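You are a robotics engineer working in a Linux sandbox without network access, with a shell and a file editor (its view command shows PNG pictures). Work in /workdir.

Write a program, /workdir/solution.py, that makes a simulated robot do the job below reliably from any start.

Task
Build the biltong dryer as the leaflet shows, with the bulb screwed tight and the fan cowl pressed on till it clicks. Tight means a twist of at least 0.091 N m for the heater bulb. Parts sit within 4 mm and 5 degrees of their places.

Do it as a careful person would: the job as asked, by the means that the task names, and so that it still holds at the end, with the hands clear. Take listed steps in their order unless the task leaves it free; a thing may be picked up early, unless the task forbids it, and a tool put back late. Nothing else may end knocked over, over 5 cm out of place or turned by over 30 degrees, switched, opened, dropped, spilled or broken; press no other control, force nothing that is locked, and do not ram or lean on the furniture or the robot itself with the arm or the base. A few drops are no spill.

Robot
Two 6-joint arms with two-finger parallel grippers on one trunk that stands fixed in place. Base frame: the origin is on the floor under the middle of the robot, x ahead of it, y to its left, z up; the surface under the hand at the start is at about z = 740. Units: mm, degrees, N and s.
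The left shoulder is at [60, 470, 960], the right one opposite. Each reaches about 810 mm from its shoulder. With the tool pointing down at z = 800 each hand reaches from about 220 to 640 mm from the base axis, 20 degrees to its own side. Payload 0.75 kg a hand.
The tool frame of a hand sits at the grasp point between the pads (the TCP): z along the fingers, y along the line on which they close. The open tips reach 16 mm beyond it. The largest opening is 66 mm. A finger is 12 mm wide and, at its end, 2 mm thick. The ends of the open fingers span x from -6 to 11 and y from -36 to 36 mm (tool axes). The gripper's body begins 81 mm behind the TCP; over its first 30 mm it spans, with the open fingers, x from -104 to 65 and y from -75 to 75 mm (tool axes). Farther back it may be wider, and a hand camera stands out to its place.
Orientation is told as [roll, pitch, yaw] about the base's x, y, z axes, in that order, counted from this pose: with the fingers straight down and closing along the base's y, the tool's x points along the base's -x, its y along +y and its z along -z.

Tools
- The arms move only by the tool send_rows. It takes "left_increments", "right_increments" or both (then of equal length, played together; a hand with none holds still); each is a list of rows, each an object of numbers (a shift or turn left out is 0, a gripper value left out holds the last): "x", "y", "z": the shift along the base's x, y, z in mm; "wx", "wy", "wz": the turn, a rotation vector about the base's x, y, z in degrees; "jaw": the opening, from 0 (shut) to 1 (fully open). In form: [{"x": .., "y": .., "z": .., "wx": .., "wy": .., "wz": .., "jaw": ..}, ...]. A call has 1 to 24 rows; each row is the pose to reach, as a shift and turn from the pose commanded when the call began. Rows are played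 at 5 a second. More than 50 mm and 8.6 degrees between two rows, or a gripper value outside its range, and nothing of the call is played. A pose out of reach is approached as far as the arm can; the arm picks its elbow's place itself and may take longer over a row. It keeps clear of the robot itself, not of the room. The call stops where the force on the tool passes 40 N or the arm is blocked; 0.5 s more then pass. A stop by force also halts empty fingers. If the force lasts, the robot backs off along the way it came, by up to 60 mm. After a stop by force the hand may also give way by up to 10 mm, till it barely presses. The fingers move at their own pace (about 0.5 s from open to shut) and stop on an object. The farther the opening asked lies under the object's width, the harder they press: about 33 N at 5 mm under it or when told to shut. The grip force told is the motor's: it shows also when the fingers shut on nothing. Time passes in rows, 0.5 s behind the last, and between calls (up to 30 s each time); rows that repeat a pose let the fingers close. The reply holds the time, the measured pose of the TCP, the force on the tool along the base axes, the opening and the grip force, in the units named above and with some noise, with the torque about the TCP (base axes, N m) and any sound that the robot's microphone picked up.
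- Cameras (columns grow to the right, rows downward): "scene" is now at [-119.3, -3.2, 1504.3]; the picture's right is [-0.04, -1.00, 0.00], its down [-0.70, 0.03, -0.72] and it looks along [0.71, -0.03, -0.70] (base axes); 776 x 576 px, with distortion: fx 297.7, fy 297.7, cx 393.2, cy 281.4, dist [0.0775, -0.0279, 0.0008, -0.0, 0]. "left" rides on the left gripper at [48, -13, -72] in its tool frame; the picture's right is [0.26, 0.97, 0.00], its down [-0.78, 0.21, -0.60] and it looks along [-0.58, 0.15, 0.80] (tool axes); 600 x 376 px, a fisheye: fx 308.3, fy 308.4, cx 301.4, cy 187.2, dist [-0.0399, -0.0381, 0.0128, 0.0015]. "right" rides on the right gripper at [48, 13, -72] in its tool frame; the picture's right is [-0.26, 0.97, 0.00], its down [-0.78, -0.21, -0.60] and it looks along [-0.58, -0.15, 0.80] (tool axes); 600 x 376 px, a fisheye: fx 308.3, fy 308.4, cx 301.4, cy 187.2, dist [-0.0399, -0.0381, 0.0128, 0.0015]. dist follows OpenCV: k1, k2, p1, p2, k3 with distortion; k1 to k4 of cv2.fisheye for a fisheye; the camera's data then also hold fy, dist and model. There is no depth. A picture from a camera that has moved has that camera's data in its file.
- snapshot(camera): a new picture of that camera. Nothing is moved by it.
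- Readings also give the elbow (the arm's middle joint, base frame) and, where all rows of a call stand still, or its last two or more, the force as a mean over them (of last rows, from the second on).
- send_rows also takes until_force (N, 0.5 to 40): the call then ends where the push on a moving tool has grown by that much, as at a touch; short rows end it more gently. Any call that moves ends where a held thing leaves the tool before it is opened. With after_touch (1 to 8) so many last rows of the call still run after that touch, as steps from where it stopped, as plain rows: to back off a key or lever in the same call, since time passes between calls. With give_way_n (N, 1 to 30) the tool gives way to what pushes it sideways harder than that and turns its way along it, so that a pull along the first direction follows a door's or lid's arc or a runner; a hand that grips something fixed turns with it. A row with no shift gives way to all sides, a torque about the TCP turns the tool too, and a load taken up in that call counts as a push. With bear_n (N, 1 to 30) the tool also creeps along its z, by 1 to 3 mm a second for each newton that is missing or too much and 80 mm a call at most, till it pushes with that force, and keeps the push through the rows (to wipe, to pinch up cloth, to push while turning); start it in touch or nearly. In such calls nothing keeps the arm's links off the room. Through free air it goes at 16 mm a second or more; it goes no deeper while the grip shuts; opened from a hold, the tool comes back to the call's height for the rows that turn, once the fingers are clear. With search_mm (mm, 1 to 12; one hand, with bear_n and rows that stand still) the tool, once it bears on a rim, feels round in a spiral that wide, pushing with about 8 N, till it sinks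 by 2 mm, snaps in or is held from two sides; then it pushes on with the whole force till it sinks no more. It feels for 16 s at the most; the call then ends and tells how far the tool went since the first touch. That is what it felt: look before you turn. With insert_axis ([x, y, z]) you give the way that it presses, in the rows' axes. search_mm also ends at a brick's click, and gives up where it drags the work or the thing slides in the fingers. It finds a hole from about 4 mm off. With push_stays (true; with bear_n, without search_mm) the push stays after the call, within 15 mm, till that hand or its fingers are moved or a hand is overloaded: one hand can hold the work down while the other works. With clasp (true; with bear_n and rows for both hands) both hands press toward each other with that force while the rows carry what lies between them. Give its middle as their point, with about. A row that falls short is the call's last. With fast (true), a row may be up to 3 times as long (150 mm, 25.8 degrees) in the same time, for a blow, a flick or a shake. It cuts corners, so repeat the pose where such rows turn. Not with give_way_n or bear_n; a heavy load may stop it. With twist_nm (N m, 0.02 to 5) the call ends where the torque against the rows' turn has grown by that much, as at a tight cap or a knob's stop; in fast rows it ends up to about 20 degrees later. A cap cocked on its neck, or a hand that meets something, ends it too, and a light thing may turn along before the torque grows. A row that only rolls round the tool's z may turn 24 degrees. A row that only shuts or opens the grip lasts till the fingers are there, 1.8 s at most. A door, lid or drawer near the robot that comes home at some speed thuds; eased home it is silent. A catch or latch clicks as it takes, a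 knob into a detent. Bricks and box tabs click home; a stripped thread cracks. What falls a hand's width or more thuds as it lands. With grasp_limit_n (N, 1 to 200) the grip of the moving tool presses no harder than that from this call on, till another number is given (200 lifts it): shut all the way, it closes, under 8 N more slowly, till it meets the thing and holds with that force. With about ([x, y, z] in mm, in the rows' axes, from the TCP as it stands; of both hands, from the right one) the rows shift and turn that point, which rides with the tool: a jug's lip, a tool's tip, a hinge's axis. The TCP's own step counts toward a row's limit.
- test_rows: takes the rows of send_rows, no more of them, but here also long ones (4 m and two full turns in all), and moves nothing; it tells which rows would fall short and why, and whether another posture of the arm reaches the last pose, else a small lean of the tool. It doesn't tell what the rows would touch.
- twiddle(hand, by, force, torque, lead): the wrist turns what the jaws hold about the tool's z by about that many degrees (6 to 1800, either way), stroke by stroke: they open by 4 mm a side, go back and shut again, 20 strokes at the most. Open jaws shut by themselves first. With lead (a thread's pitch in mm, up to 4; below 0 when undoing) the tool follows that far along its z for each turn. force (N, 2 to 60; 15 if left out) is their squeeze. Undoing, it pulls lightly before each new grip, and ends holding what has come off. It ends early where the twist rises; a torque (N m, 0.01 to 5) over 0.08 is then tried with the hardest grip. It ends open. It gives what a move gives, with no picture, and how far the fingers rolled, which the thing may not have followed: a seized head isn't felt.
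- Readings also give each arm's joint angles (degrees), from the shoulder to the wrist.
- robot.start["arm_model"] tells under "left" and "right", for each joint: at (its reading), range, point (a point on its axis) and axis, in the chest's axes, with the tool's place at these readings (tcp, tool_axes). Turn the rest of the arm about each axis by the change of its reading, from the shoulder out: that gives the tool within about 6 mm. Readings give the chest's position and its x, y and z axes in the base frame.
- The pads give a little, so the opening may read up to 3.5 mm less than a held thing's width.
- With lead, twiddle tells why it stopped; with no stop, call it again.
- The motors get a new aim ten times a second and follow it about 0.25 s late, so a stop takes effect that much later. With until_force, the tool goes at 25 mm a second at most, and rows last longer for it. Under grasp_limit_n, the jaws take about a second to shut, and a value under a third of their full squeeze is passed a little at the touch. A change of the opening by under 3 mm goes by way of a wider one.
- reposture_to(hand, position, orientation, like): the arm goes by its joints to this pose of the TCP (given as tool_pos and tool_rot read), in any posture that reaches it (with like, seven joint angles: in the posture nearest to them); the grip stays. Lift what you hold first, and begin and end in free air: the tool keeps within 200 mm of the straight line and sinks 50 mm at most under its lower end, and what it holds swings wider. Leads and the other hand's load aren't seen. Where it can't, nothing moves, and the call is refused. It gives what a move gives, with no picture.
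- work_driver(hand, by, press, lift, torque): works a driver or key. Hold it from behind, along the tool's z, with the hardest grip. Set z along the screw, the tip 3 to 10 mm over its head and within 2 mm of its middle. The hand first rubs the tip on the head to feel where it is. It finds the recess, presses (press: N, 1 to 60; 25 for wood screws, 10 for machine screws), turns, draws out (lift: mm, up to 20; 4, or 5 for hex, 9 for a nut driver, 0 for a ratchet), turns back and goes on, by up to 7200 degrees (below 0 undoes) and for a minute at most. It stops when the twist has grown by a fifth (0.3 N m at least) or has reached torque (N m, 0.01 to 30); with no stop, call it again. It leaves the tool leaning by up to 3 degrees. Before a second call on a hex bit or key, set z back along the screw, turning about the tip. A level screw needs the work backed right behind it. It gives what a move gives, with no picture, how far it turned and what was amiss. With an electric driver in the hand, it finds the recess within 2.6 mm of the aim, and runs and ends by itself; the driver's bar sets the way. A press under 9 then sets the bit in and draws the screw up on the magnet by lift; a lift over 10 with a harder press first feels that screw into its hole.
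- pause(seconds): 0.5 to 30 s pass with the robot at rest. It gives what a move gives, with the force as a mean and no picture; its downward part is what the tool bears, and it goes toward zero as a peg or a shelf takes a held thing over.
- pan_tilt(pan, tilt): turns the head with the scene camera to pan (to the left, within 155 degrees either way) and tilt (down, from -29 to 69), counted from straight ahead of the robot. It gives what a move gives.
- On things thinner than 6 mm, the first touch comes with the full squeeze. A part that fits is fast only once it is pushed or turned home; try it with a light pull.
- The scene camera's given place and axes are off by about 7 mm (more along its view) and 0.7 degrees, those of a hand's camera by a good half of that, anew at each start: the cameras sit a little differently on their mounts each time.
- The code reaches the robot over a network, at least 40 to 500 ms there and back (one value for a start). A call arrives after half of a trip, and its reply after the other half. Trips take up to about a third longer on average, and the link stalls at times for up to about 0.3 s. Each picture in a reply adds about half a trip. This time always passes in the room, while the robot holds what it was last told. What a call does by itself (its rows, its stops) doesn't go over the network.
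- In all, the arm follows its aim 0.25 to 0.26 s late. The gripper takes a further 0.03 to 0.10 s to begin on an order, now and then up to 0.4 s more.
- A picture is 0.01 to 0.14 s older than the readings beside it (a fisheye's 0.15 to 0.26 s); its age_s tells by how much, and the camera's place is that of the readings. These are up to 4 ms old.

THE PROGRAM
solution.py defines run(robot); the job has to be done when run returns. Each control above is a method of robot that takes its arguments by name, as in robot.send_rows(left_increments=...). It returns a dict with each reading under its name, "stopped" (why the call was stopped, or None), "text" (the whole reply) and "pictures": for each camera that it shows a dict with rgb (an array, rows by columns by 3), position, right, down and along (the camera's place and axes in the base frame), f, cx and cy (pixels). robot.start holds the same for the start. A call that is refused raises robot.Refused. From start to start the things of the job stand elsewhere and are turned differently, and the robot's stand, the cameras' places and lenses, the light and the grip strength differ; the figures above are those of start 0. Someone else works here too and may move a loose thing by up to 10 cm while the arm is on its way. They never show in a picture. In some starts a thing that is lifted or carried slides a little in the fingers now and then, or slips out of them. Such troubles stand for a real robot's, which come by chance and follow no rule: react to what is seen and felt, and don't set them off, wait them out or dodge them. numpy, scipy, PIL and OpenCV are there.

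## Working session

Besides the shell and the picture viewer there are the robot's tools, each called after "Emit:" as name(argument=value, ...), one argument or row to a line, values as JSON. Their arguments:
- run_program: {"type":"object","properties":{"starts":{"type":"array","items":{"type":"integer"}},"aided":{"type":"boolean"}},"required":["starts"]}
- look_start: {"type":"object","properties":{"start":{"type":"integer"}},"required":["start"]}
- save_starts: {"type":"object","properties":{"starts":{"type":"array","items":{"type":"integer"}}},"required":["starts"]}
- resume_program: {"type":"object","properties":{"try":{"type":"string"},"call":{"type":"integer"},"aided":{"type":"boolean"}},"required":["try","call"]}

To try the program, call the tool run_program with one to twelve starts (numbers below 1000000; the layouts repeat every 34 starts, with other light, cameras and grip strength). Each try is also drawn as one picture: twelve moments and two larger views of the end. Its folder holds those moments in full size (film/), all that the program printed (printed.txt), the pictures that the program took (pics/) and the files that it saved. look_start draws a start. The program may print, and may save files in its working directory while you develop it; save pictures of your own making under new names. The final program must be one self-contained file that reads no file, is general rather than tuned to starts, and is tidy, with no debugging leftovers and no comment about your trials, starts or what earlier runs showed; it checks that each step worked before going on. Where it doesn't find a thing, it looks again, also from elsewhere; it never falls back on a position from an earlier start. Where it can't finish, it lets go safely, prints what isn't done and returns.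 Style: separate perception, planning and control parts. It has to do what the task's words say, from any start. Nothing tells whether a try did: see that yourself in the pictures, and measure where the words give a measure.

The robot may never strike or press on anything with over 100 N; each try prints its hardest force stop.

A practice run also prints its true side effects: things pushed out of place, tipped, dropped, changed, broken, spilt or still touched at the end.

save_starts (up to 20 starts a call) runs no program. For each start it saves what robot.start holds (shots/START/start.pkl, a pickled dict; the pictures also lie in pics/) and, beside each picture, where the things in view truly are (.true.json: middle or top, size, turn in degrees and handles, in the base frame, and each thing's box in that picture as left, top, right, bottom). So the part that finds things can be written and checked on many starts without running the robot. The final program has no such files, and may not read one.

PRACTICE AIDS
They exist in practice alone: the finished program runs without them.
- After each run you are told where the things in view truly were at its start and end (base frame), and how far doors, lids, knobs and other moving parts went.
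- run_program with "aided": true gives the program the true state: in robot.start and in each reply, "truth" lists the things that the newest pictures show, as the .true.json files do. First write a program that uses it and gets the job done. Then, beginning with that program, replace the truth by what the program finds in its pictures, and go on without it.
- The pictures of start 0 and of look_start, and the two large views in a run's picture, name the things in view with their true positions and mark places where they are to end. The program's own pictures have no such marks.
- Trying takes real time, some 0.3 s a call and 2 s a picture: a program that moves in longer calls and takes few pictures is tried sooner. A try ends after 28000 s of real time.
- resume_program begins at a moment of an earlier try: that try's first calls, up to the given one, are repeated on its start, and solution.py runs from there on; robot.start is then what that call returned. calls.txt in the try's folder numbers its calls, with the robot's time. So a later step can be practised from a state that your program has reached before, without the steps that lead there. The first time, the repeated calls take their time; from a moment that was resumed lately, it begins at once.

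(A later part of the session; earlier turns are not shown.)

```bash
cd /workdir; head -c 26000 src/5_planning.py
```

```text
# ======================================================================================
# Planning: postures, paths and views
# ======================================================================================

JOINT_LEVERS = np.array([8.0, 8.0, 7.0, 4.0, 4.0, 2.5])  # roughly how far a degree in each joint moves the hand
ROOMY = 80.0
CHANCE = np.random.default_rng(0)


class Trouble(Exception):
    """A step that didn't work or can't be done as things stand, with the thing whose pose is now in doubt."""

    def __init__(self, message, thing=None):
        super().__init__(message)
        self.thing = thing


def strain(joints):
    """How awkward postures are: near a joint's end, a straight elbow or a straight wrist. Infinite if unusable."""
    room = np.minimum(joints - JOINT_LOW, JOINT_HIGH + [0, 3, 0, 0, 0, 0] - joints).min(-1)
    bend, nod = joints[..., 2] - ELBOW_KINK, joints[..., 4]
    cost = sum((np.maximum(0, easy - angle) / scale) ** 2
               for angle, easy, scale in ((bend, 50, 18), (nod, 45, 18), (room, 16, 8)))
    return np.where((room > 6) & (bend > 17) & (nod > 17), cost, np.inf)


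def way_length(start, goal):
    return norm((goal - start) * JOINT_LEVERS, axis=-1)


def clearance(centres, radii, obstacles, enough=ROOMY):
    """For each set of balls, the least distance to the obstacles."""
    room = np.full(centres.shape[:-1], float(enough))
    radii = np.broadcast_to(radii, room.shape)
    low, high = (np.moveaxis(centres, -1, 0).copy() + way * radii for way in (-1, 1))
    for thing in obstacles:
        corners = apply(thing.pose, thing.kind.bounds.corners)
        least, most = corners.min(0) - enough, corners.max(0) + enough
        near = (low[Z] < most[Z]) & (low[X] < most[X]) & (low[Y] < most[Y]) & (high[X] > least[X]) & (high[Y] > least[Y])
        if near.any():
            near = np.nonzero(near)
            local = apply(inv(thing.pose), centres[near])
            room[near] = np.minimum(room[near], np.min([solid.distance(local) for solid in thing.kind.bulk], 0) - radii[near])
    return room.min(-1)


class Space:
    """Where one arm can go with its fingers at a gap and with a load, which is given in the tool's frame."""

    def __init__(self, hand, obstacles, gap, load=None):
        self.hand, self.obstacles, self.loaded = hand, obstacles, load is not None
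        pieces = hand_pieces(np.eye(4), gap) + ([load] if load else [])
        self.centres = np.vstack([apply(piece.pose, piece.kind.beads[:, :3]) for piece in pieces])
        kinds = [piece.kind for piece in pieces] + [LOWER_LINK, UPPER_LINK]
        self.radii = np.concatenate([kind.beads[:, 3] for kind in kinds])

    def clearance(self, joints, enough=ROOMY, floor=TABLE_Z):
        _, upper, _, fore, _, tool = link_poses(self.hand, joints)
        centres = np.concatenate([apply(tool, self.centres), apply(fore, LOWER_LINK.beads[:, :3]),
                                  apply(upper, UPPER_LINK.beads[:, :3])], -2)
        return np.minimum(clearance(centres, self.radii, self.obstacles, enough),
                          (centres[..., 2] - self.radii).min(-1) - floor)

    def palm_room(self, joints, kind, pose):
        """How far the palm is from the table and from the thing between the fingers."""
        centres = apply(tool_pose(self.hand, joints), PALM.beads[:, :3])
        return np.minimum(clearance(centres, PALM.beads[:, 3], [Thing(kind, pose)]),
                          (centres[..., 2] - PALM.beads[:, 3]).min(-1) - TABLE_Z) - 5

    def palm_clearance(self, joints):
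        return clearance(apply(tool_pose(self.hand, joints), PALM.beads[:, :3]), PALM.beads[:, 3], self.obstacles, 40)

    def _waypoints(self, ends, count):
        """Postures over both ends and round the way between them, with the hand leaning as it does at the ends."""
        tools = tool_pose(self.hand, ends)
        steps = np.array([25, 50, 90, 150, 220])[:, None]
        exits = np.concatenate([move(z=steps) @ tools, tools @ move(z=-steps)]).reshape(-1, 4, 4)
        share = np.clip(CHANCE.uniform(-0.2, 1.2, (count, 1)), 0, 1)
        poses = turn(Z, CHANCE.normal(0, 90, count)) @ tools[share[:, 0].round().astype(int)]
        poses[:, :3, 3] = (tools[0, :3, 3] + share * (tools[1, :3, 3] - tools[0, :3, 3])
                           + CHANCE.normal((-30, 0, 110), (90, 90, 70), (count, 3)))
        direct = ends[0] + share * (ends[1] - ends[0]) + CHANCE.normal([0, -15, 0, 0, 0, 0], 12, (count, 6))
        joints = np.vstack([joints_for(self.hand, np.vstack([exits, poses])), direct[::3]])
        return joints[np.isfinite(strain(joints))]

    def path(self, start, goal):
        """Postures that lead from start to goal, well clear of things and with a load kept upright if that can be."""
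        ends = np.array([start, goal])
        if not np.all((goal > JOINT_LOW + 1) & (goal < JOINT_HIGH - 1)):
            raise Trouble(f"the {self.hand} arm doesn't reach")
        end_room, end_ups = self.clearance(ends), tool_pose(self.hand, ends)[:, 2, :3]
        half_lean = np.degrees(np.arccos(np.clip(end_ups[0] @ end_ups[1], -1, 1))) / 2

        def free(joints):
            needed = np.minimum(margin, (end_room - 1.5 + margin / 200 * way_length(joints[:, None], ends)).min(1))
            upright = (tool_pose(self.hand, joints)[:, 2, :3] @ end_ups.T).max(1) > np.cos(np.radians(half_lean + sway))
            return (self.clearance(joints, margin + 1) > needed) & (upright | (not self.loaded))

        def passable(a, b):
            joints = np.linspace(a, b, 3 + int(way_length(a, b) / 18))
            return free(joints[2::5]).all() and free(joints).all()

        for margin, sway, count in ((30, 20, 150), (18, 20, 300), (18, 40, 400), (6, 50, 600)):
            if passable(start, goal):
                return ends
            waypoints = self._waypoints(ends, count)
            nodes = np.vstack([ends, waypoints[free(waypoints)]])
            route = shortest_route(nodes, ROOMY - self.clearance(nodes), passable)
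            if route:
                return nodes[route]
        raise Trouble(f"the {self.hand} arm finds no free way")


def shortest_route(nodes, tolls, passable):
    """The postures' numbers on a way from the first to the second. Only the legs of promising ways are tested."""
    lengths = way_length(nodes[:, None], nodes) ** 1.4 / 10 + tolls + 1
    passed = set()
    for _ in range(250):
        before = dijkstra(csr_matrix(lengths), indices=0, return_predecessors=True)[1]
        if before[1] < 0:
            break
        route = [1]
        while route[0]:
            route.insert(0, before[route[0]])
        for a, b in set(itertools.pairwise(route)) - passed:
            if passable(nodes[a], nodes[b]):
                passed.add((a, b))
                lengths[a, b] /= 3
            else:
                lengths[a, b] = lengths[b, a] = 0
        if passed.issuperset(itertools.pairwise(route)):
            for index in range(len(route) - 2, 0, -1):
                if passable(nodes[route[index - 1]], nodes[route[index + 1]]):
                    del route[index]
            return route
    return None


def straight_path(hand, start, goal):
    """Postures that take the tool along a straight line."""
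    change = difference(goal, start)
    shares = np.linspace(0, 1, 2 + int(norm(change) / 8))
    joints = joints_for(hand, np.array([displaced(start, share * change) for share in shares]))
    if not np.all((joints > JOINT_LOW + 1) & (joints < JOINT_HIGH - 1)) or joints[:, 2].min() < ELBOW_KINK + 6:
        raise Trouble(f"the {hand} arm doesn't reach")
    return joints


def parking_posture(hand):
    """High up beside the work, and out of the head's view of it."""
    joints = joints_for(hand, move(300, 440 * SIDE[hand], 1075) @ FINGERS_DOWN)
    return joints * [1, 1, 1, 1, 1, 0]


def looking_postures(hand, mount, targets, distances, headings, dips):
    """Postures in which the camera has each target just beyond the fingertips."""
    cameras = (move(*np.transpose(targets)) @ turn(Z, headings) @ turn(Y, 90 + dips) @ move(z=-distances)
               @ turn(Y, -10) @ turn(Z, 90))
    return joints_for(hand, cameras @ inv(mount))


def visibility(camera, points, things):
    """How well a hand's camera at this pose would show each point, from 0 to 1."""
    offsets = points - camera[:3, 3]
    distance, rays = norm(offsets, axis=1), unit(offsets)
    local = rays @ camera[:3, :3]
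    shown = (local[:, 2] > 0.62) & (np.abs(local[:, 1]) < 0.5)
    shown[shown] = first_hits(things, camera[:3, 3], rays[shown])[0] > distance[shown] - 3
    return shown * np.minimum(1, 260 / distance)


def watching_posture(space, mount, part, landmarks, facing):
    """A posture from which a hand sees a part and the landmarks well, looking roughly along or against facing."""
    foot, count = part.pose[:3, 3], 3000
    targets = foot + CHANCE.uniform(-50, 70, (count, 1)) * [0, 0, 1]
    headings = bearing(foot - SHOULDER[space.hand]) + CHANCE.uniform(-110, 110, count)
    joints = looking_postures(space.hand, mount, targets, CHANCE.uniform(160, 380, count), headings,
                              CHANCE.uniform(15, 65, count))
    joints = joints[strain(joints) < 1][:500]
    joints = joints[space.clearance(joints) > 35][:70]
    if not len(joints):
        raise Trouble(f"the {space.hand} hand has no place to watch from")
    own = apply(part.pose, part.kind.bounds.corners * [1.1, 1.1, 0.7])
    marks = np.vstack([apply(thing.pose, thing.kind.bulk[0].corners) for thing in landmarks])

    def worth(posture):
        tool = tool_pose(space.hand, posture)
        shown = visibility(tool @ mount, np.vstack([own, marks]), space.obstacles + hand_pieces(tool, WIDEST_GAP)[:2])
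        squareness = abs(unit((foot - (tool @ mount)[:3, 3]) * [1, 1, 0]) @ facing)
        return shown[:len(own)].mean() * (0.15 + shown[len(own):].mean()) * (0.6 + min(squareness, 0.8))

    return max(joints, key=worth)


class Tour:
    """Chooses views of the table for the hands, each showing most of what has been seen least."""

    def __init__(self, table, area, height=TABLE_Z + 35):
        points = grid(*[np.arange(low, high, 35) for low, high in area.T], [height])
        self.table, self.points = table, points[table.distance(points) < 40]
        self.unseen = np.ones(len(self.points))
        self.visited = {hand: [] for hand in HANDS}

    def next_view(self, space, mount, landmarks, lowest, margin):
        """The next posture for a hand, unlike its earlier ones and with landmarks in view."""
        hand, count = space.hand, 1500
        targets = CHANCE.choice(self.points, count)
        headings = bearing(targets - SHOULDER[hand]) + CHANCE.uniform(-130, 130, count)
        joints = looking_postures(hand, mount, targets, CHANCE.uniform(200, 400, count), headings,
                                  CHANCE.uniform(45, 95, count))
        joints = joints[strain(joints) < 1]
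        tips = tool_pose(hand, joints)[:, :3, 3]
        joints = joints[(tips[:, 2] > lowest) & (self.table.distance(tips + [60, 0, 0]) < -100)
                        & (norm((tips - SHOULDER[hand])[:, :2], axis=1) > 220)][:150]
        joints = joints[space.clearance(joints) > margin][:60]
        if not len(joints):
            raise Trouble(f"the {hand} hand has no place to look from")
        corners = np.vstack([apply(thing.pose, thing.kind.bulk[0].corners) for thing in landmarks] + [self.points[:1]])
        shown = np.array([visibility(tool @ mount, np.vstack([self.points, corners]),
                                     space.obstacles + hand_pieces(tool, WIDEST_GAP)[:2]) for tool in tool_pose(hand, joints)])
        steepness = np.clip(1.3 * unit((tool_pose(hand, joints) @ mount)[:, None, :3, 3] - self.points)[..., 2], 0, 1)
        ground, marks = shown[:, :len(self.points)] * steepness, shown[:, len(self.points):]
        novelty = np.min([np.full(len(joints), 90.0)] + [norm((joints - earlier) * [0.5, 1, 1, 1, 1, 0.5], axis=1)
                                                         for earlier in self.visited[hand]], 0)
        best = np.argmax(ground @ self.unseen * novelty * (1 + np.minimum(marks.sum(1), 8)))
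        self.unseen *= 1 - 0.7 * ground[best]
        self.visited[hand].append(joints[best])
        return joints[best]


# ======================================================================================
# Planning: grips, transfers and where to build
# ======================================================================================

PINCH = move(3.5, 0, 10)
OPEN_TO_TAKE, OPEN_TO_LEAVE = 14.0, 7.0
STROKE = 154  # degrees that the wrist turns the bulb at one go
STEADY = (BULB, DISH, SHIELD, ROD, LID, FAN, COWL)  # the kinds that can be set down on the bare table
PANELS = (MESH, PANE)
Grip = collections.namedtuple("Grip", "hand width back_off pose held")  # the tool's pose as it takes, and as it holds


class Grips:
    """The ways to hold a kind, as tool poses in its frame. Those in one column come to the same hold.

    A family is (width, x, y, height of the fingertips, turns about z, largest tilt, cost). The hand tilts about
    the line on which it closes, so that the pads stay flat on the thing. Thin things can also be taken with
    the hand rolled to one side, as they right themselves in the fingers.
    """

    def __init__(self, kind, lift, rolls, *families):
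        variants = []
        for width, x, y, tips, yaws, most_tilt, cost in families:
            for yaw, tilt in grid(yaws, np.linspace(-most_tilt, most_tilt, 1 + 2 * round(most_tilt / 7.5))):
                cosine, sine = np.cos(np.radians(tilt)), abs(np.sin(np.radians(tilt)))
                pinches = (move(x, y, tips + 4) @ turn(X, [0, *rolls]) @ move(z=7 * cosine + 5 * sine - 4)
                           @ turn(Z, yaw) @ FINGERS_DOWN @ turn(Y, tilt))
                depth = min((kind.height - tips) / (abs(cosine) + 1e-6), kind.bounds.half[:2].max() / (sine + 1e-6) + 7)
                variants.append((pinches @ inv(PINCH), width, depth + 25, cost + (tilt / 50) ** 2))
        poses, self.widths, self.back_offs, self.costs = map(np.array, zip(*variants))
        self.poses = np.vstack(turn(Z, np.arange(0, 360, kind.period or 15))[:, None, None] @ poses.swapaxes(0, 1))
        self.lift = lift

    def choose(self, hand, column, row, held_row):
        return Grip(hand, self.widths[column], self.back_offs[column], *self.poses[[row, held_row], column])


GRIPS = {kind: Grips(kind, *rest) for kind, *rest in (
    (BASE, 0, (), (44.6, 0, 0, DECK + 2, np.arange(0, 180, 15), 60, 0)),
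    (LID, 30, (), (49.8, 0, 0, LID_DECK + 2, (0, 90), 60, 0)),
    (BULB, 35, (), (25.6, 0, 0, 27, [0], 68, 0), (25.6, 0, 0, 33, [0], 120, 3)),
    (DISH, 30, (), (45.4, 0, 0, 6, [90], 60, 0), (3, 21.2, 0, 7, (90, 270), 38, 3), (3, 0, 35.7, 7, (0, 180), 30, 4)),
    (SHIELD, 40, (), (54, 0, 0, 40, [0], 68, 0), (54, 0, 0, 52, [0], 45, 2)),
    (POST, 35, (), (20, 0, 0, 155, [0], 90, 0)),
    (MESH, 50, (-14, -7, 7, 14), (4, 0, 0, 142, [0], 60, 0)),
    (PANE, 50, (-21, -14, -7, 7, 14, 21), *[(4, x, 0, 138, [0], 60, abs(x) / 10) for x in (-25, 0, 25)]),
    (ROD, 30, (-39, -30, -21, -14, -7, 7, 14, 21, 30, 39),
     *[(9.5, x, 0, 1, [0], 60, (x / 25) ** 2) for x in (-45, -25, 0, 25, 45)]),
    (FAN, 30, (), (38.6, 0, 0, 14, [0], 60, 0)),
    (COWL, 40, (), (57.7, 0, 0, 12, [0], 60, 0)))}


def handling_costs(hand, kind, pose, obstacles=None, height=None):
    """What each grip costs to take a thing from a pose, or to bring it there from a height above.

    Without obstacles this goes by posture alone, and the pose may be a stack.
    """
    if pose.ndim > 2 and len(pose) > 20:
        return np.concatenate([handling_costs(hand, kind, half, None, height) for half in np.array_split(pose, 2)])
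    grips = GRIPS[kind]
    tools = pose[..., None, None, :, :] @ grips.poses
    roll = np.abs(tools[..., 2, 1])
    usable = (roll < (0.08 if height and kind is not ROD else 0.66)) & (tools[..., 2, 2] < 0.2)
    tools, columns = tools[usable], np.nonzero(usable)[-1]
    joints = joints_for(hand, np.stack([tools, tools @ move(z=-grips.back_offs[columns]), move(z=height or grips.lift) @ tools]))
    costs = strain(joints).mean(0) + np.nan_to_num(np.maximum(0, 90 - joints[0, :, 2]) / 25) ** 2
    costs[np.ptp(joints, axis=0).max(-1) > 70] = np.inf
    for width in set(grips.widths) if obstacles is not None else ():
        space = Space(hand, obstacles, min(width + (OPEN_TO_LEAVE if height else OPEN_TO_TAKE), WIDEST_GAP))
        chosen = np.flatnonzero(np.isfinite(costs) & (grips.widths[columns] == width))
        for some in np.array_split(chosen, 1 + len(chosen) // 80):
            postures = np.concatenate([joints[:, some], joints[:2, some].mean(0, keepdims=True)])
            room = np.minimum(space.clearance(postures, 12, TABLE_Z - 12).min(0), space.palm_room(postures[0], kind, pose))
            costs[some] += np.interp(room, (-3, 0.5, 12), (12, 3, 0), left=np.inf)
    all_costs = np.where(usable, (roll / 0.13) ** 1.5, np.inf)
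    all_costs[usable] += costs
    return all_costs


def taking_cost(thing, obstacles):
    return min(handling_costs(hand, thing.kind, thing.pose, obstacles).min() for hand in HANDS)


def carrying_costs(hand, starts, ends):
    """How far the wrist turns between two tool poses, and how far that tips the load on the way."""
    first, last = joints_for(hand, starts), joints_for(hand, ends)
    upright = np.sum(tool_pose(hand, (first + last) / 2)[:, 2, :3] * unit((starts + ends)[:, 2, :3]), 1)
    return (norm((last - first)[:, 3:], axis=1) / 200) ** 2 + 12 * (1 - upright) + 100 * (upright < 0)


class Transfer:
    """The best way to take a thing from a pose to a goal, which it enters from a height above."""

    def __init__(self, kind, pose, goal, obstacles, height=None):
        grips = GRIPS[kind]
        self.goal, self.height, self.cost, self.grip = goal, height or ENTRIES[kind].height, np.inf, None
        for hand in HANDS:
            taking = handling_costs(hand, kind, pose, obstacles) + grips.costs
            if taking.min() >= self.cost:
                continue
            costs = taking[:, None] + handling_costs(hand, kind, goal, obstacles, self.height)
            cheapest = np.argsort(costs, None)[:min(np.isfinite(costs).sum(), 400)]
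            rows, held_rows, columns = np.unravel_index(cheapest, costs.shape)
            costs = costs.flat[cheapest] + carrying_costs(hand, pose @ grips.poses[rows, columns], goal @ grips.poses[held_rows, columns])
            if costs.min(initial=np.inf) < self.cost:
                best = costs.argmin()
                self.cost, self.grip = costs[best], grips.choose(hand, columns[best], rows[best], held_rows[best])


def next_transfer(parts, goals, things):
    """Which of like parts to fetch next and for which goal, so that no goal is walled in by the others."""
    def cost(part, goal, more=()):
        return min(Transfer(part.kind, part.pose, goal, [*(thing for thing in things if thing is not part), *more]).cost, 40)

    costs = np.array([[cost(part, goal) for goal in goals] for part in parts])

    def urgency(pair):
        others = [Thing(parts[0].kind, goal) for goal in np.delete(goals, pair[1], 0)]
        return costs[pair] < 40, cost(parts[pair[0]], goals[pair[1]], others) - 1.2 * costs[pair]

    return max(zip(*linear_sum_assignment(costs)), key=urgency)


def floor_gaps(kind, poses, things):
    """For each thing and each pose of a kind, how far their footprints are apart."""
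    gaps = np.empty((len(things), len(poses)), np.float32)
    own = poses[:, :2, :2]
    for gap, thing in zip(gaps, things):
        sides = thing.pose[:2, :3] * thing.kind.bounds.half
        heading = turn(Z, bearing(max(sides.T, key=norm)))[:2, :2]
        axes = np.concatenate([own, np.broadcast_to(heading, own.shape)], 2)
        apart = np.abs(np.einsum("ni,nij->nj", thing.middle[:2] - poses[:, :2, 3], axes))
        gap[:] = (apart - kind.bounds.half[:2] @ np.abs(own.transpose(0, 2, 1) @ axes) - np.abs(sides.T @ axes).sum(1)).max(1)
    return gaps


def lies_on(upper, lower):
    beads = upper.kind.beads
    return upper.middle[2] > lower.middle[2] + 4 and clearance(apply(upper.pose, beads[:, :3]), beads[:, 3], [lower]) < 4 \
        and upper.pose[2, 3] > lower.pose[2, 3] + 4


def edge_gaps(kind, poses, table):
    return -np.max([table.distance(apply(poses, corner[None])[:, 0]) for corner in kind.bounds.corners[::2]], 0)


def resting_place(thing, goal, table, obstacles, later_obstacles, keep_out, attitude):
    """A transfer to a free pose on the table from which a thing best gets on to its goal later; None if there is none."""
    kind, grips = thing.kind, GRIPS[thing.kind]
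    x, y, yaw = grid(*[np.arange(low, high, 20) for low, high in WORK_AREA.T], np.arange(0, kind.period or 360, 15)).T
    poses = move(x, y, TABLE_Z) @ turn(Z, yaw)
    room = np.minimum(floor_gaps(kind, poses, obstacles + keep_out).min(0), edge_gaps(kind, poses, table))
    poses, room = poses @ attitude, room - norm(attitude[:2, 3])
    reach = np.array([norm(poses[:, :2, 3] - SHOULDER[hand][:2], axis=1) for hand in HANDS])
    some = np.concatenate([CHANCE.permutation(np.flatnonzero((room > 12) & (reach.min(0) > 240) & (within < 660)))[:60]
                           for within in (reach.max(0), reach.min(0))])
    poses, to, on = poses[some], [], []
    for hand in HANDS:
        there = handling_costs(hand, kind, poses).min(1) + grips.costs
        to.append(there + handling_costs(hand, kind, thing.pose, obstacles).min(0))
        on.append(there + handling_costs(hand, kind, goal, later_obstacles, ENTRIES[kind].height).min(0))
    crowding = -np.minimum(room[some], 60) / 20
    order = np.argsort(np.min(to, (0, 2)) + np.minimum(np.min(on, (0, 2)), 40) + crowding)
    least, best = np.inf, None
    for count, i in enumerate(order[:50]):
        transfer = Transfer(kind, thing.pose, poses[i], obstacles, grips.lift)
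        cost = transfer.cost + min(Transfer(kind, poses[i], goal, later_obstacles).cost, 40) + crowding[i]
        if cost < least:
            least, best = cost, transfer
        if count > max(5, least):
            break
    return best


def allotment_costs(parts, goals, obstacles=None):
    """What it costs at best to bring like parts to their goals. Without obstacles, for each row of goals."""
    kind = parts[0].kind
    grips, costs = GRIPS[kind], 60.0
    for hand in HANDS:
        taking = np.array([handling_costs(hand, kind, part.pose, obstacles).min(0) for part in parts]) + grips.costs
        leaving = np.stack([handling_costs(hand, kind, goal, obstacles, ENTRIES[kind].height).min(-2)
                            for goal in np.moveaxis(goals, -3, 0)], -2)
        direct = (leaving[..., None, :] + taking).min(-1)
        relayed = leaving.min(-1, keepdims=True) + (3 if kind in STEADY else 25 if kind is POST else 60)
        costs = np.minimum(costs, np.minimum(direct, relayed))
    orders = np.array(list(itertools.permutations(range(len(parts)))))
    return costs[..., np.arange(len(parts)), orders].sum(-1).min(-1)


def scene_before(kind, things, base):
    """The things as they will stand when it is a kind's turn, with the base at this pose."""
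    earlier = list(itertools.takewhile(lambda other: other is not kind, PLACES))
    return ([thing for thing in things if thing.kind not in earlier + [BASE]] + [Thing(BASE, base)]
            + [Thing(other, base @ place) for other in earlier for place in PLACES[other]])


def screwing_postures(hand, bulb):
    """Postures with the tool on the axis of a bulb, or of each of a stack, and the wrist's last joint at its middle."""
    return joints_for(hand, bulb @ move(z=40) @ FINGERS_DOWN) * [1, 1, 1, 1, 1, 0]


def steadying_postures(hand, base):
    """Postures in which shut fingertips bear on the base far from its middle, with the hand leaning outward."""
    spots = np.vstack([grid([-102, 102], [-28, 28]), grid([-62, 62], [-67, 67])])
    index, swing, tilt, roll = grid(range(len(spots)), [-40, 0, 40], [30, 42, 54], np.arange(0, 360, 45)).T
    x, y = spots[index.astype(int)].T
    tools = (base @ move(x, y, DECK + 3) @ turn(Z, bearing(np.c_[x, y]) + swing) @ turn(Y, tilt) @ turn(Z, roll)
             @ FINGERS_DOWN @ move(-4, 0, -17))
    joints = joints_for(hand, np.stack([tools, move(z=25) @ tools]))
    return joints[0, np.isfinite(strain(joints)).all(0) & (np.ptp(joints, axis=0).max(1) < 40)]


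def screwing_plan(base, obstacles):
    """The hand that screws the bulb in, the posture in which its strokes begin, and that of the other hand."""
    choices = []
    for hand, other in itertools.permutations(HANDS):
        upright, holds = screwing_postures(hand, base @ PLACES[BULB][0]), steadying_postures(other, base)
        if not np.isfinite(strain(upright)) or not len(holds):
            continue
        hold_rooms = Space(other, obstacles + arm_pieces(hand, upright, 40)[3:], 0).clearance(holds, 30)
        for middle in range(-80, 81, 40):
            stroke = upright + (middle + SIDE[hand] * np.linspace(STROKE, -STROKE, 7)[:, None] / 2) * np.eye(6)[5]
            swept = [piece for tool in tool_pose(hand, stroke) for piece in hand_pieces(tool, 40)]
            rooms = np.minimum(hold_rooms, Space(other, swept, 0).clearance(holds, 30))
            rooms = np.minimum(rooms, Space(hand, obstacles, 40).palm_clearance(stroke).min())
            costs = np.where(rooms > 3, strain(upright) + strain(holds) + abs(middle) / 100 - rooms / 4, np.inf)
            choices.append((costs.min(), hand, stroke[0], holds[costs.argmin()]))
    cost, *plan = min(choices, key=lambda choice: choice[0], default=[np.inf])
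    if not np.isfinite(cost):
        raise Trouble("there is no room to hold the base and turn the bulb")
    return plan


def pressing_plan(cowl, obstacles):
    """The hand and posture with which to press two fingertips on the cowl's top."""
    yaw, tilt = gri
```

```bash
cd /workdir; tail -c +26001 src/5_planning.py
```

```text
d(range(0, 360, 15), range(-40, 41, 10)).T
    tools = cowl @ move(z=COWL.height) @ turn(Z, yaw) @ FINGERS_DOWN @ turn(Y, tilt) @ move(-4, 0, -17)
    choices = []
    for hand in HANDS:
        joints = joints_for(hand, np.stack([tools, move(z=40) @ tools]))
        costs = strain(joints).max(0) + (tilt / 25) ** 2 + np.abs(wrap(yaw, 90)) / 15 + joints[0, :, 1] / 20
        costs[(Space(hand, obstacles, 45).clearance(np.nan_to_num(joints[1])) < 20) | np.isnan(costs)] = np.inf
        choices.append((costs.min(), hand, joints[0, costs.argmin()]))
    return min(choices, key=lambda choice: choice[0])[1:]


def building_costs(base, things):
    """How awkward the build is with the base at a pose. A stack of poses is judged by the arms' postures alone."""
    costs = 2 * np.minimum(50, np.min([strain(screwing_postures(hand, base @ PLACES[BULB][0])) for hand in HANDS], 0))
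    for kind in (POST, MESH, PANE, LID):
        parts = [thing for thing in things if thing.kind is kind]
        obstacles = [thing for thing in scene_before(kind, things, base) if thing.kind is not kind] if base.ndim == 2 else None
        if parts:
            costs = costs + allotment_costs(parts, base[..., None, :, :] @ PLACES[kind][:len(parts)], obstacles)
    return costs


def cheapest_ways(tolls, start):
    """Costs and predecessors of the cheapest ways through a 3-D grid whose last axis is a ring."""
    index = np.arange(tolls.size).reshape(tolls.shape)
    free = np.flatnonzero(np.isfinite(tolls))
    steps = grid(*[(-1, 0, 1)] * 3)[:13].astype(int)
    ends = np.array([np.roll(index, step, (0, 1, 2)).flat[free] for step in steps])
    costs = norm(steps, axis=1)[:, None] * (tolls.flat[free] + tolls.flat[ends]) / 2
    usable = np.isfinite(costs)
    graph = csr_matrix((costs[usable], (np.broadcast_to(free, ends.shape)[usable], ends[usable])), (tolls.size,) * 2)
    return dijkstra(graph, directed=False, indices=start, return_predecessors=True)


def base_route(base, things, table):
    """The poses through which to slide the base to where both hands build best, and the things in its way."""
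    offsets = np.arange(-70, 70) * 10.0
    xs, ys = (at + offsets[np.abs(at + offsets - middle) < span] for at, middle, span in zip(base.middle, (500, 150), (300, 400)))
    x, y, yaw = grid(xs, ys, bearing(base.pose[:3, 0]) + np.arange(0, 180, 5)).T
    poses = move(x, y, base.pose[2, 3]) @ turn(Z, yaw)
    start = np.argmin(np.hypot(x - base.middle[0], y - base.middle[1]))
    loose = [thing for thing in things if thing.kind in STEADY]
    fixed = [thing for thing in things if thing not in loose + [base]]
    fixed_gaps, loose_gaps = floor_gaps(BASE, poses, fixed), floor_gaps(BASE, poses, loose)
    room = np.minimum(fixed_gaps.min(0), edge_gaps(BASE, poses, table) + 8)
    touched = loose_gaps < np.clip(loose_gaps[:, [start]] - 1, 0, 9)
    efforts = np.array([6.0 if thing.kind is LID else 2.5 for thing in loose])
    tolls = np.where(room > min(5, room[start] - 1), 0.05 + 0.02 * np.maximum(0, 15 - room) + 0.1 * efforts @ touched, np.inf)
    tolls = tolls.reshape(len(xs), len(ys), -1)
    tolls[[0, -1]] = tolls[:, [0, -1]] = np.inf
    lengths, before = cheapest_ways(tolls, start)
    reach = np.max([np.hypot(x - at[0], y - at[1]) for at in SHOULDER.values()], 0)
    ends = np.flatnonzero(np.isfinite(lengths) & (room > 12))
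    ends = np.r_[start, CHANCE.permutation(ends[np.argsort(reach[ends])][:9000])[:350]]
    tall = [thing.middle[2] + thing.kind.bounds.half[2] > TABLE_Z + 80 for thing in fixed]
    costs = np.maximum(0, 50 - fixed_gaps[tall][:, ends].min(0)) / 10
    choices = []
    for end, cost in zip(ends, costs):
        route = [end]
        while route[0] != start:
            route.insert(0, before[route[0]])
        in_way = touched[:, route].any(1)
        squeeze = np.maximum(0, min(12, room[start]) - room[route].min()) / 3
        choices.append((cost + efforts @ in_way + squeeze + 0.04 * len(route) + 2 * (end != start), route, in_way))
    promising = np.argsort([choice[0] for choice in choices] + building_costs(poses[ends], things))[:30]
    _, route, in_way = choices[min(promising, key=lambda i: choices[i][0] + building_costs(poses[ends[i]], things))]
    return (move(x[route], y[route], base.pose[2, 3]) @ turn(Z, np.unwrap(yaw[route], period=180)),
            list(itertools.compress(loose, in_way)))


def sliding_grip(route, obstacles):
    """The grip on the base that takes it farthest along a route, and the number of poses that it gets through."""
    grips, choices = GRIPS[BASE], []
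    for hand in HANDS:
        taking = handling_costs(hand, BASE, route[0], obstacles) + grips.costs
        joints = joints_for(hand, route[:, None, None] @ grips.poses)
        strains = np.where(np.abs(np.diff(joints, axis=0, prepend=joints[:1])).max(-1) < 30, strain(joints), np.inf)
        counts = np.isfinite(np.cumsum(strains, 0)).sum(0)
        costs = taking + np.nan_to_num(strains, posinf=0).mean(0) + 20 * (counts < len(route)) - counts
        space = Space(hand, obstacles, grips.widths[0] + OPEN_TO_LEAVE)
        for i, j in zip(*np.unravel_index(np.argsort(costs, None)[:25], costs.shape)):
            if np.isfinite(costs[i, j]):
                count = np.cumprod(space.clearance(joints[:counts[i, j], i, j], 10) > 3).sum()
                cost = costs[i, j] + 20 * (count < counts[i, j]) + counts[i, j] - count
                choices += [(cost, grips.choose(hand, j, i, i), count)] if count > 1 else []
    if not choices:
        raise Trouble("no hand can take hold of the base")
    return min(choices, key=lambda choice: choice[0])[1:]


# ======================================================================================
# Planning: how each part goes in
# ======================================================================================

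class Entry:
    """A part's way into its place. The arms are less exact than the fits, so most parts go in askew:
    one corner dips in where there is room, is swept home, and then guides the rest.

    height: how far above its place the part is brought. rim: the height below which it is in.
    stops, sweep, finish: points (x, y, z, share of the skew) of the leading corner, counted outward and up from
    its place. The arm settles at each stop, and finishes only if the part is in after the sweep.
    corner, skew: the leading corner; how steeply the part rises from it along x and y, and how far it is swung out.
    push, play: the force with which the sweep bears down, and how near its place that has to leave the corner.
    """

    def __init__(self, height, rim, stops, sweep, finish, corner=(0, 0), skew=(0, 0, 0), push=0.0, play=3.0):
        self.height, self.rim, self.stops, self.sweep, self.finish = height, rim, stops, sweep, finish
        self.corner, self.skew, self.push, self.play = np.array(corner), np.array(skew), push, play
        self.tolerance = np.array([1.2, 1.2, 4 if skew[2] else 0.9, 0.8, 0.8, 0.5] if sweep else [0.8, 0.8, 2, 0.8, 0.8, 0.6])

    def lead(self, sides):
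        return move(*self.corner * sides)

    def poses(self, points, sides):
        """The part's poses in its place's frame, when the corner on these sides of x and y leads."""
        skew = np.r_[0, 0, 0, self.skew[[1, 0, 2]] * [-sides[1], sides[0], -sides.prod()]]
        return np.array([move(*(self.corner + (x, y)) * sides, z) @ from_twist(share * skew) @ inv(self.lead(sides))
                         for x, y, z, share in points])

    def best_sides(self, space, goal, hold):
        """The sides that can lead, easiest first."""
        choices = grid([-1, 1], [1] if self.skew[2] else [-1, 1])
        joints = joints_for(space.hand, goal @ [self.poses(self.stops + self.sweep, sides) for sides in choices] @ inv(hold))
        costs = strain(joints).max(1) - space.clearance(np.nan_to_num(joints), 25).min(1) / 4
        if not np.isfinite(costs).any():
            raise Trouble(f"the {space.hand} arm doesn't reach the place")
        return [choices[i] for i in np.argsort(costs) if costs[i] < costs.min() + 2]

    def caught(self, offset, sides):
        """Whether a part at this pose in its place's frame has its leading corner in."""
        *aside, up = (inv(self.lead(sides)) @ offset @ self.lead(sides))[:3, 3]
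        return np.abs(aside).max() < self.play and up < self.rim - 2

    def rise(self, offset):
        """How high above its place the highest corner of such a part's foot is."""
        return apply(offset, grid(*zip(self.corner, -self.corner), [0]))[:, 2].max()


def lowest_release(space, tool):
    """How far above a tool pose the hand has to stay to be clear."""
    heights = np.arange(0, 50, 3)
    room = space.clearance(np.nan_to_num(joints_for(space.hand, move(z=heights) @ tool)), 10)
    return heights[np.argmax(room > min(-2, room.max() - 1))]


def straight_entry(height, rim, stir):
    """Short parts go straight down, and are stirred round under light pressure till they drop in."""
    turns = np.arange(17) / 8
    radii, depths = np.interp(turns, (0, 1, 2), (0, stir, 0)), np.interp(turns, (0, 1.3, 2), (rim - 1, rim - 3, 0))
    spiral = np.c_[radii * np.cos(2 * np.pi * turns), radii * np.sin(2 * np.pi * turns), depths, 0 * turns]
    return Entry(height, rim, [(0, 0, rim + 6, 0)], [], spiral)


def panel_entry(half_length, swing):
    """The posts rock at a touch. Each is pushed back by an edge, and falls onto it as that slides past the slot.

    The panel comes down swung out like a door, takes the first post, pushes it back, and swings shut on the second.
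    """
    first = [(0.5, y, 145, 1) for y in (4, -4, 2.5, 0)]
    second = [(x, 0, 143, share) for x, share in ((7.5, 1), (7.5, 0.2), (0, 0.2), (0, -0.3), (0, 0.15), (0, 0))]
    return Entry(185, 166, [(-12, 4, 178, 1), (-12, 4, 145, 1)], first + second + [(0, 0, 115, 0)], [(0, 0, 0, 0)],
                 (half_length, 0), (0, 0, swing), play=6)


PANEL_SHAKE = move(0, np.array([0, 4, -4, 2, 0]), 115)
ENTRIES = {
    BULB: straight_entry(35, 8, 3),
    DISH: straight_entry(28, 3.5, 2.5),
    SHIELD: straight_entry(72, 8, 1.5),
    POST: Entry(42, 24, [(-5, -5, 29, 1)], [(-5, -5, 21, 1), (4, 4, 19.5, 1)],
                [(4, 4, 14.5, 0.55), (1, 1, 7.5, 0), (0, 0, 0, 0)], (10, 10), (11.5, 11.5, 0), push=1.5, play=2.0),
    MESH: panel_entry(49, 9.5),
    PANE: panel_entry(84, 5.7),
    ROD: straight_entry(30, 8, 0),
    LID: Entry(30, 8, [(5, 5, 17, 1), (5, 5, 3.5, 1)], [(-3, -3, 3, 1), (-2.5, -2.5, 0, 0)], [(0, 0, 0, 0)],
               (100, 65), (3, 4.5, 0)),
    FAN: Entry(32, 12.3, [(-4, -4, 18, 1)], [(-4, -4, 10, 1), (3, 3, 8.5, 1)], [(3, 3, 3, 0), (0, 0, 0, 0)],
               (20, 20), (10, 10, 0), push=1.0),
    COWL: Entry(45, 12.3, [(2, 2, 29, 1), (2, 2, 10, 1)], [(-3, -3, 8, 1), (-2, -2, 3, 0)], [(0, 0, 0, 0)],
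                (25, 25), (6, 6, 0)),
}
```

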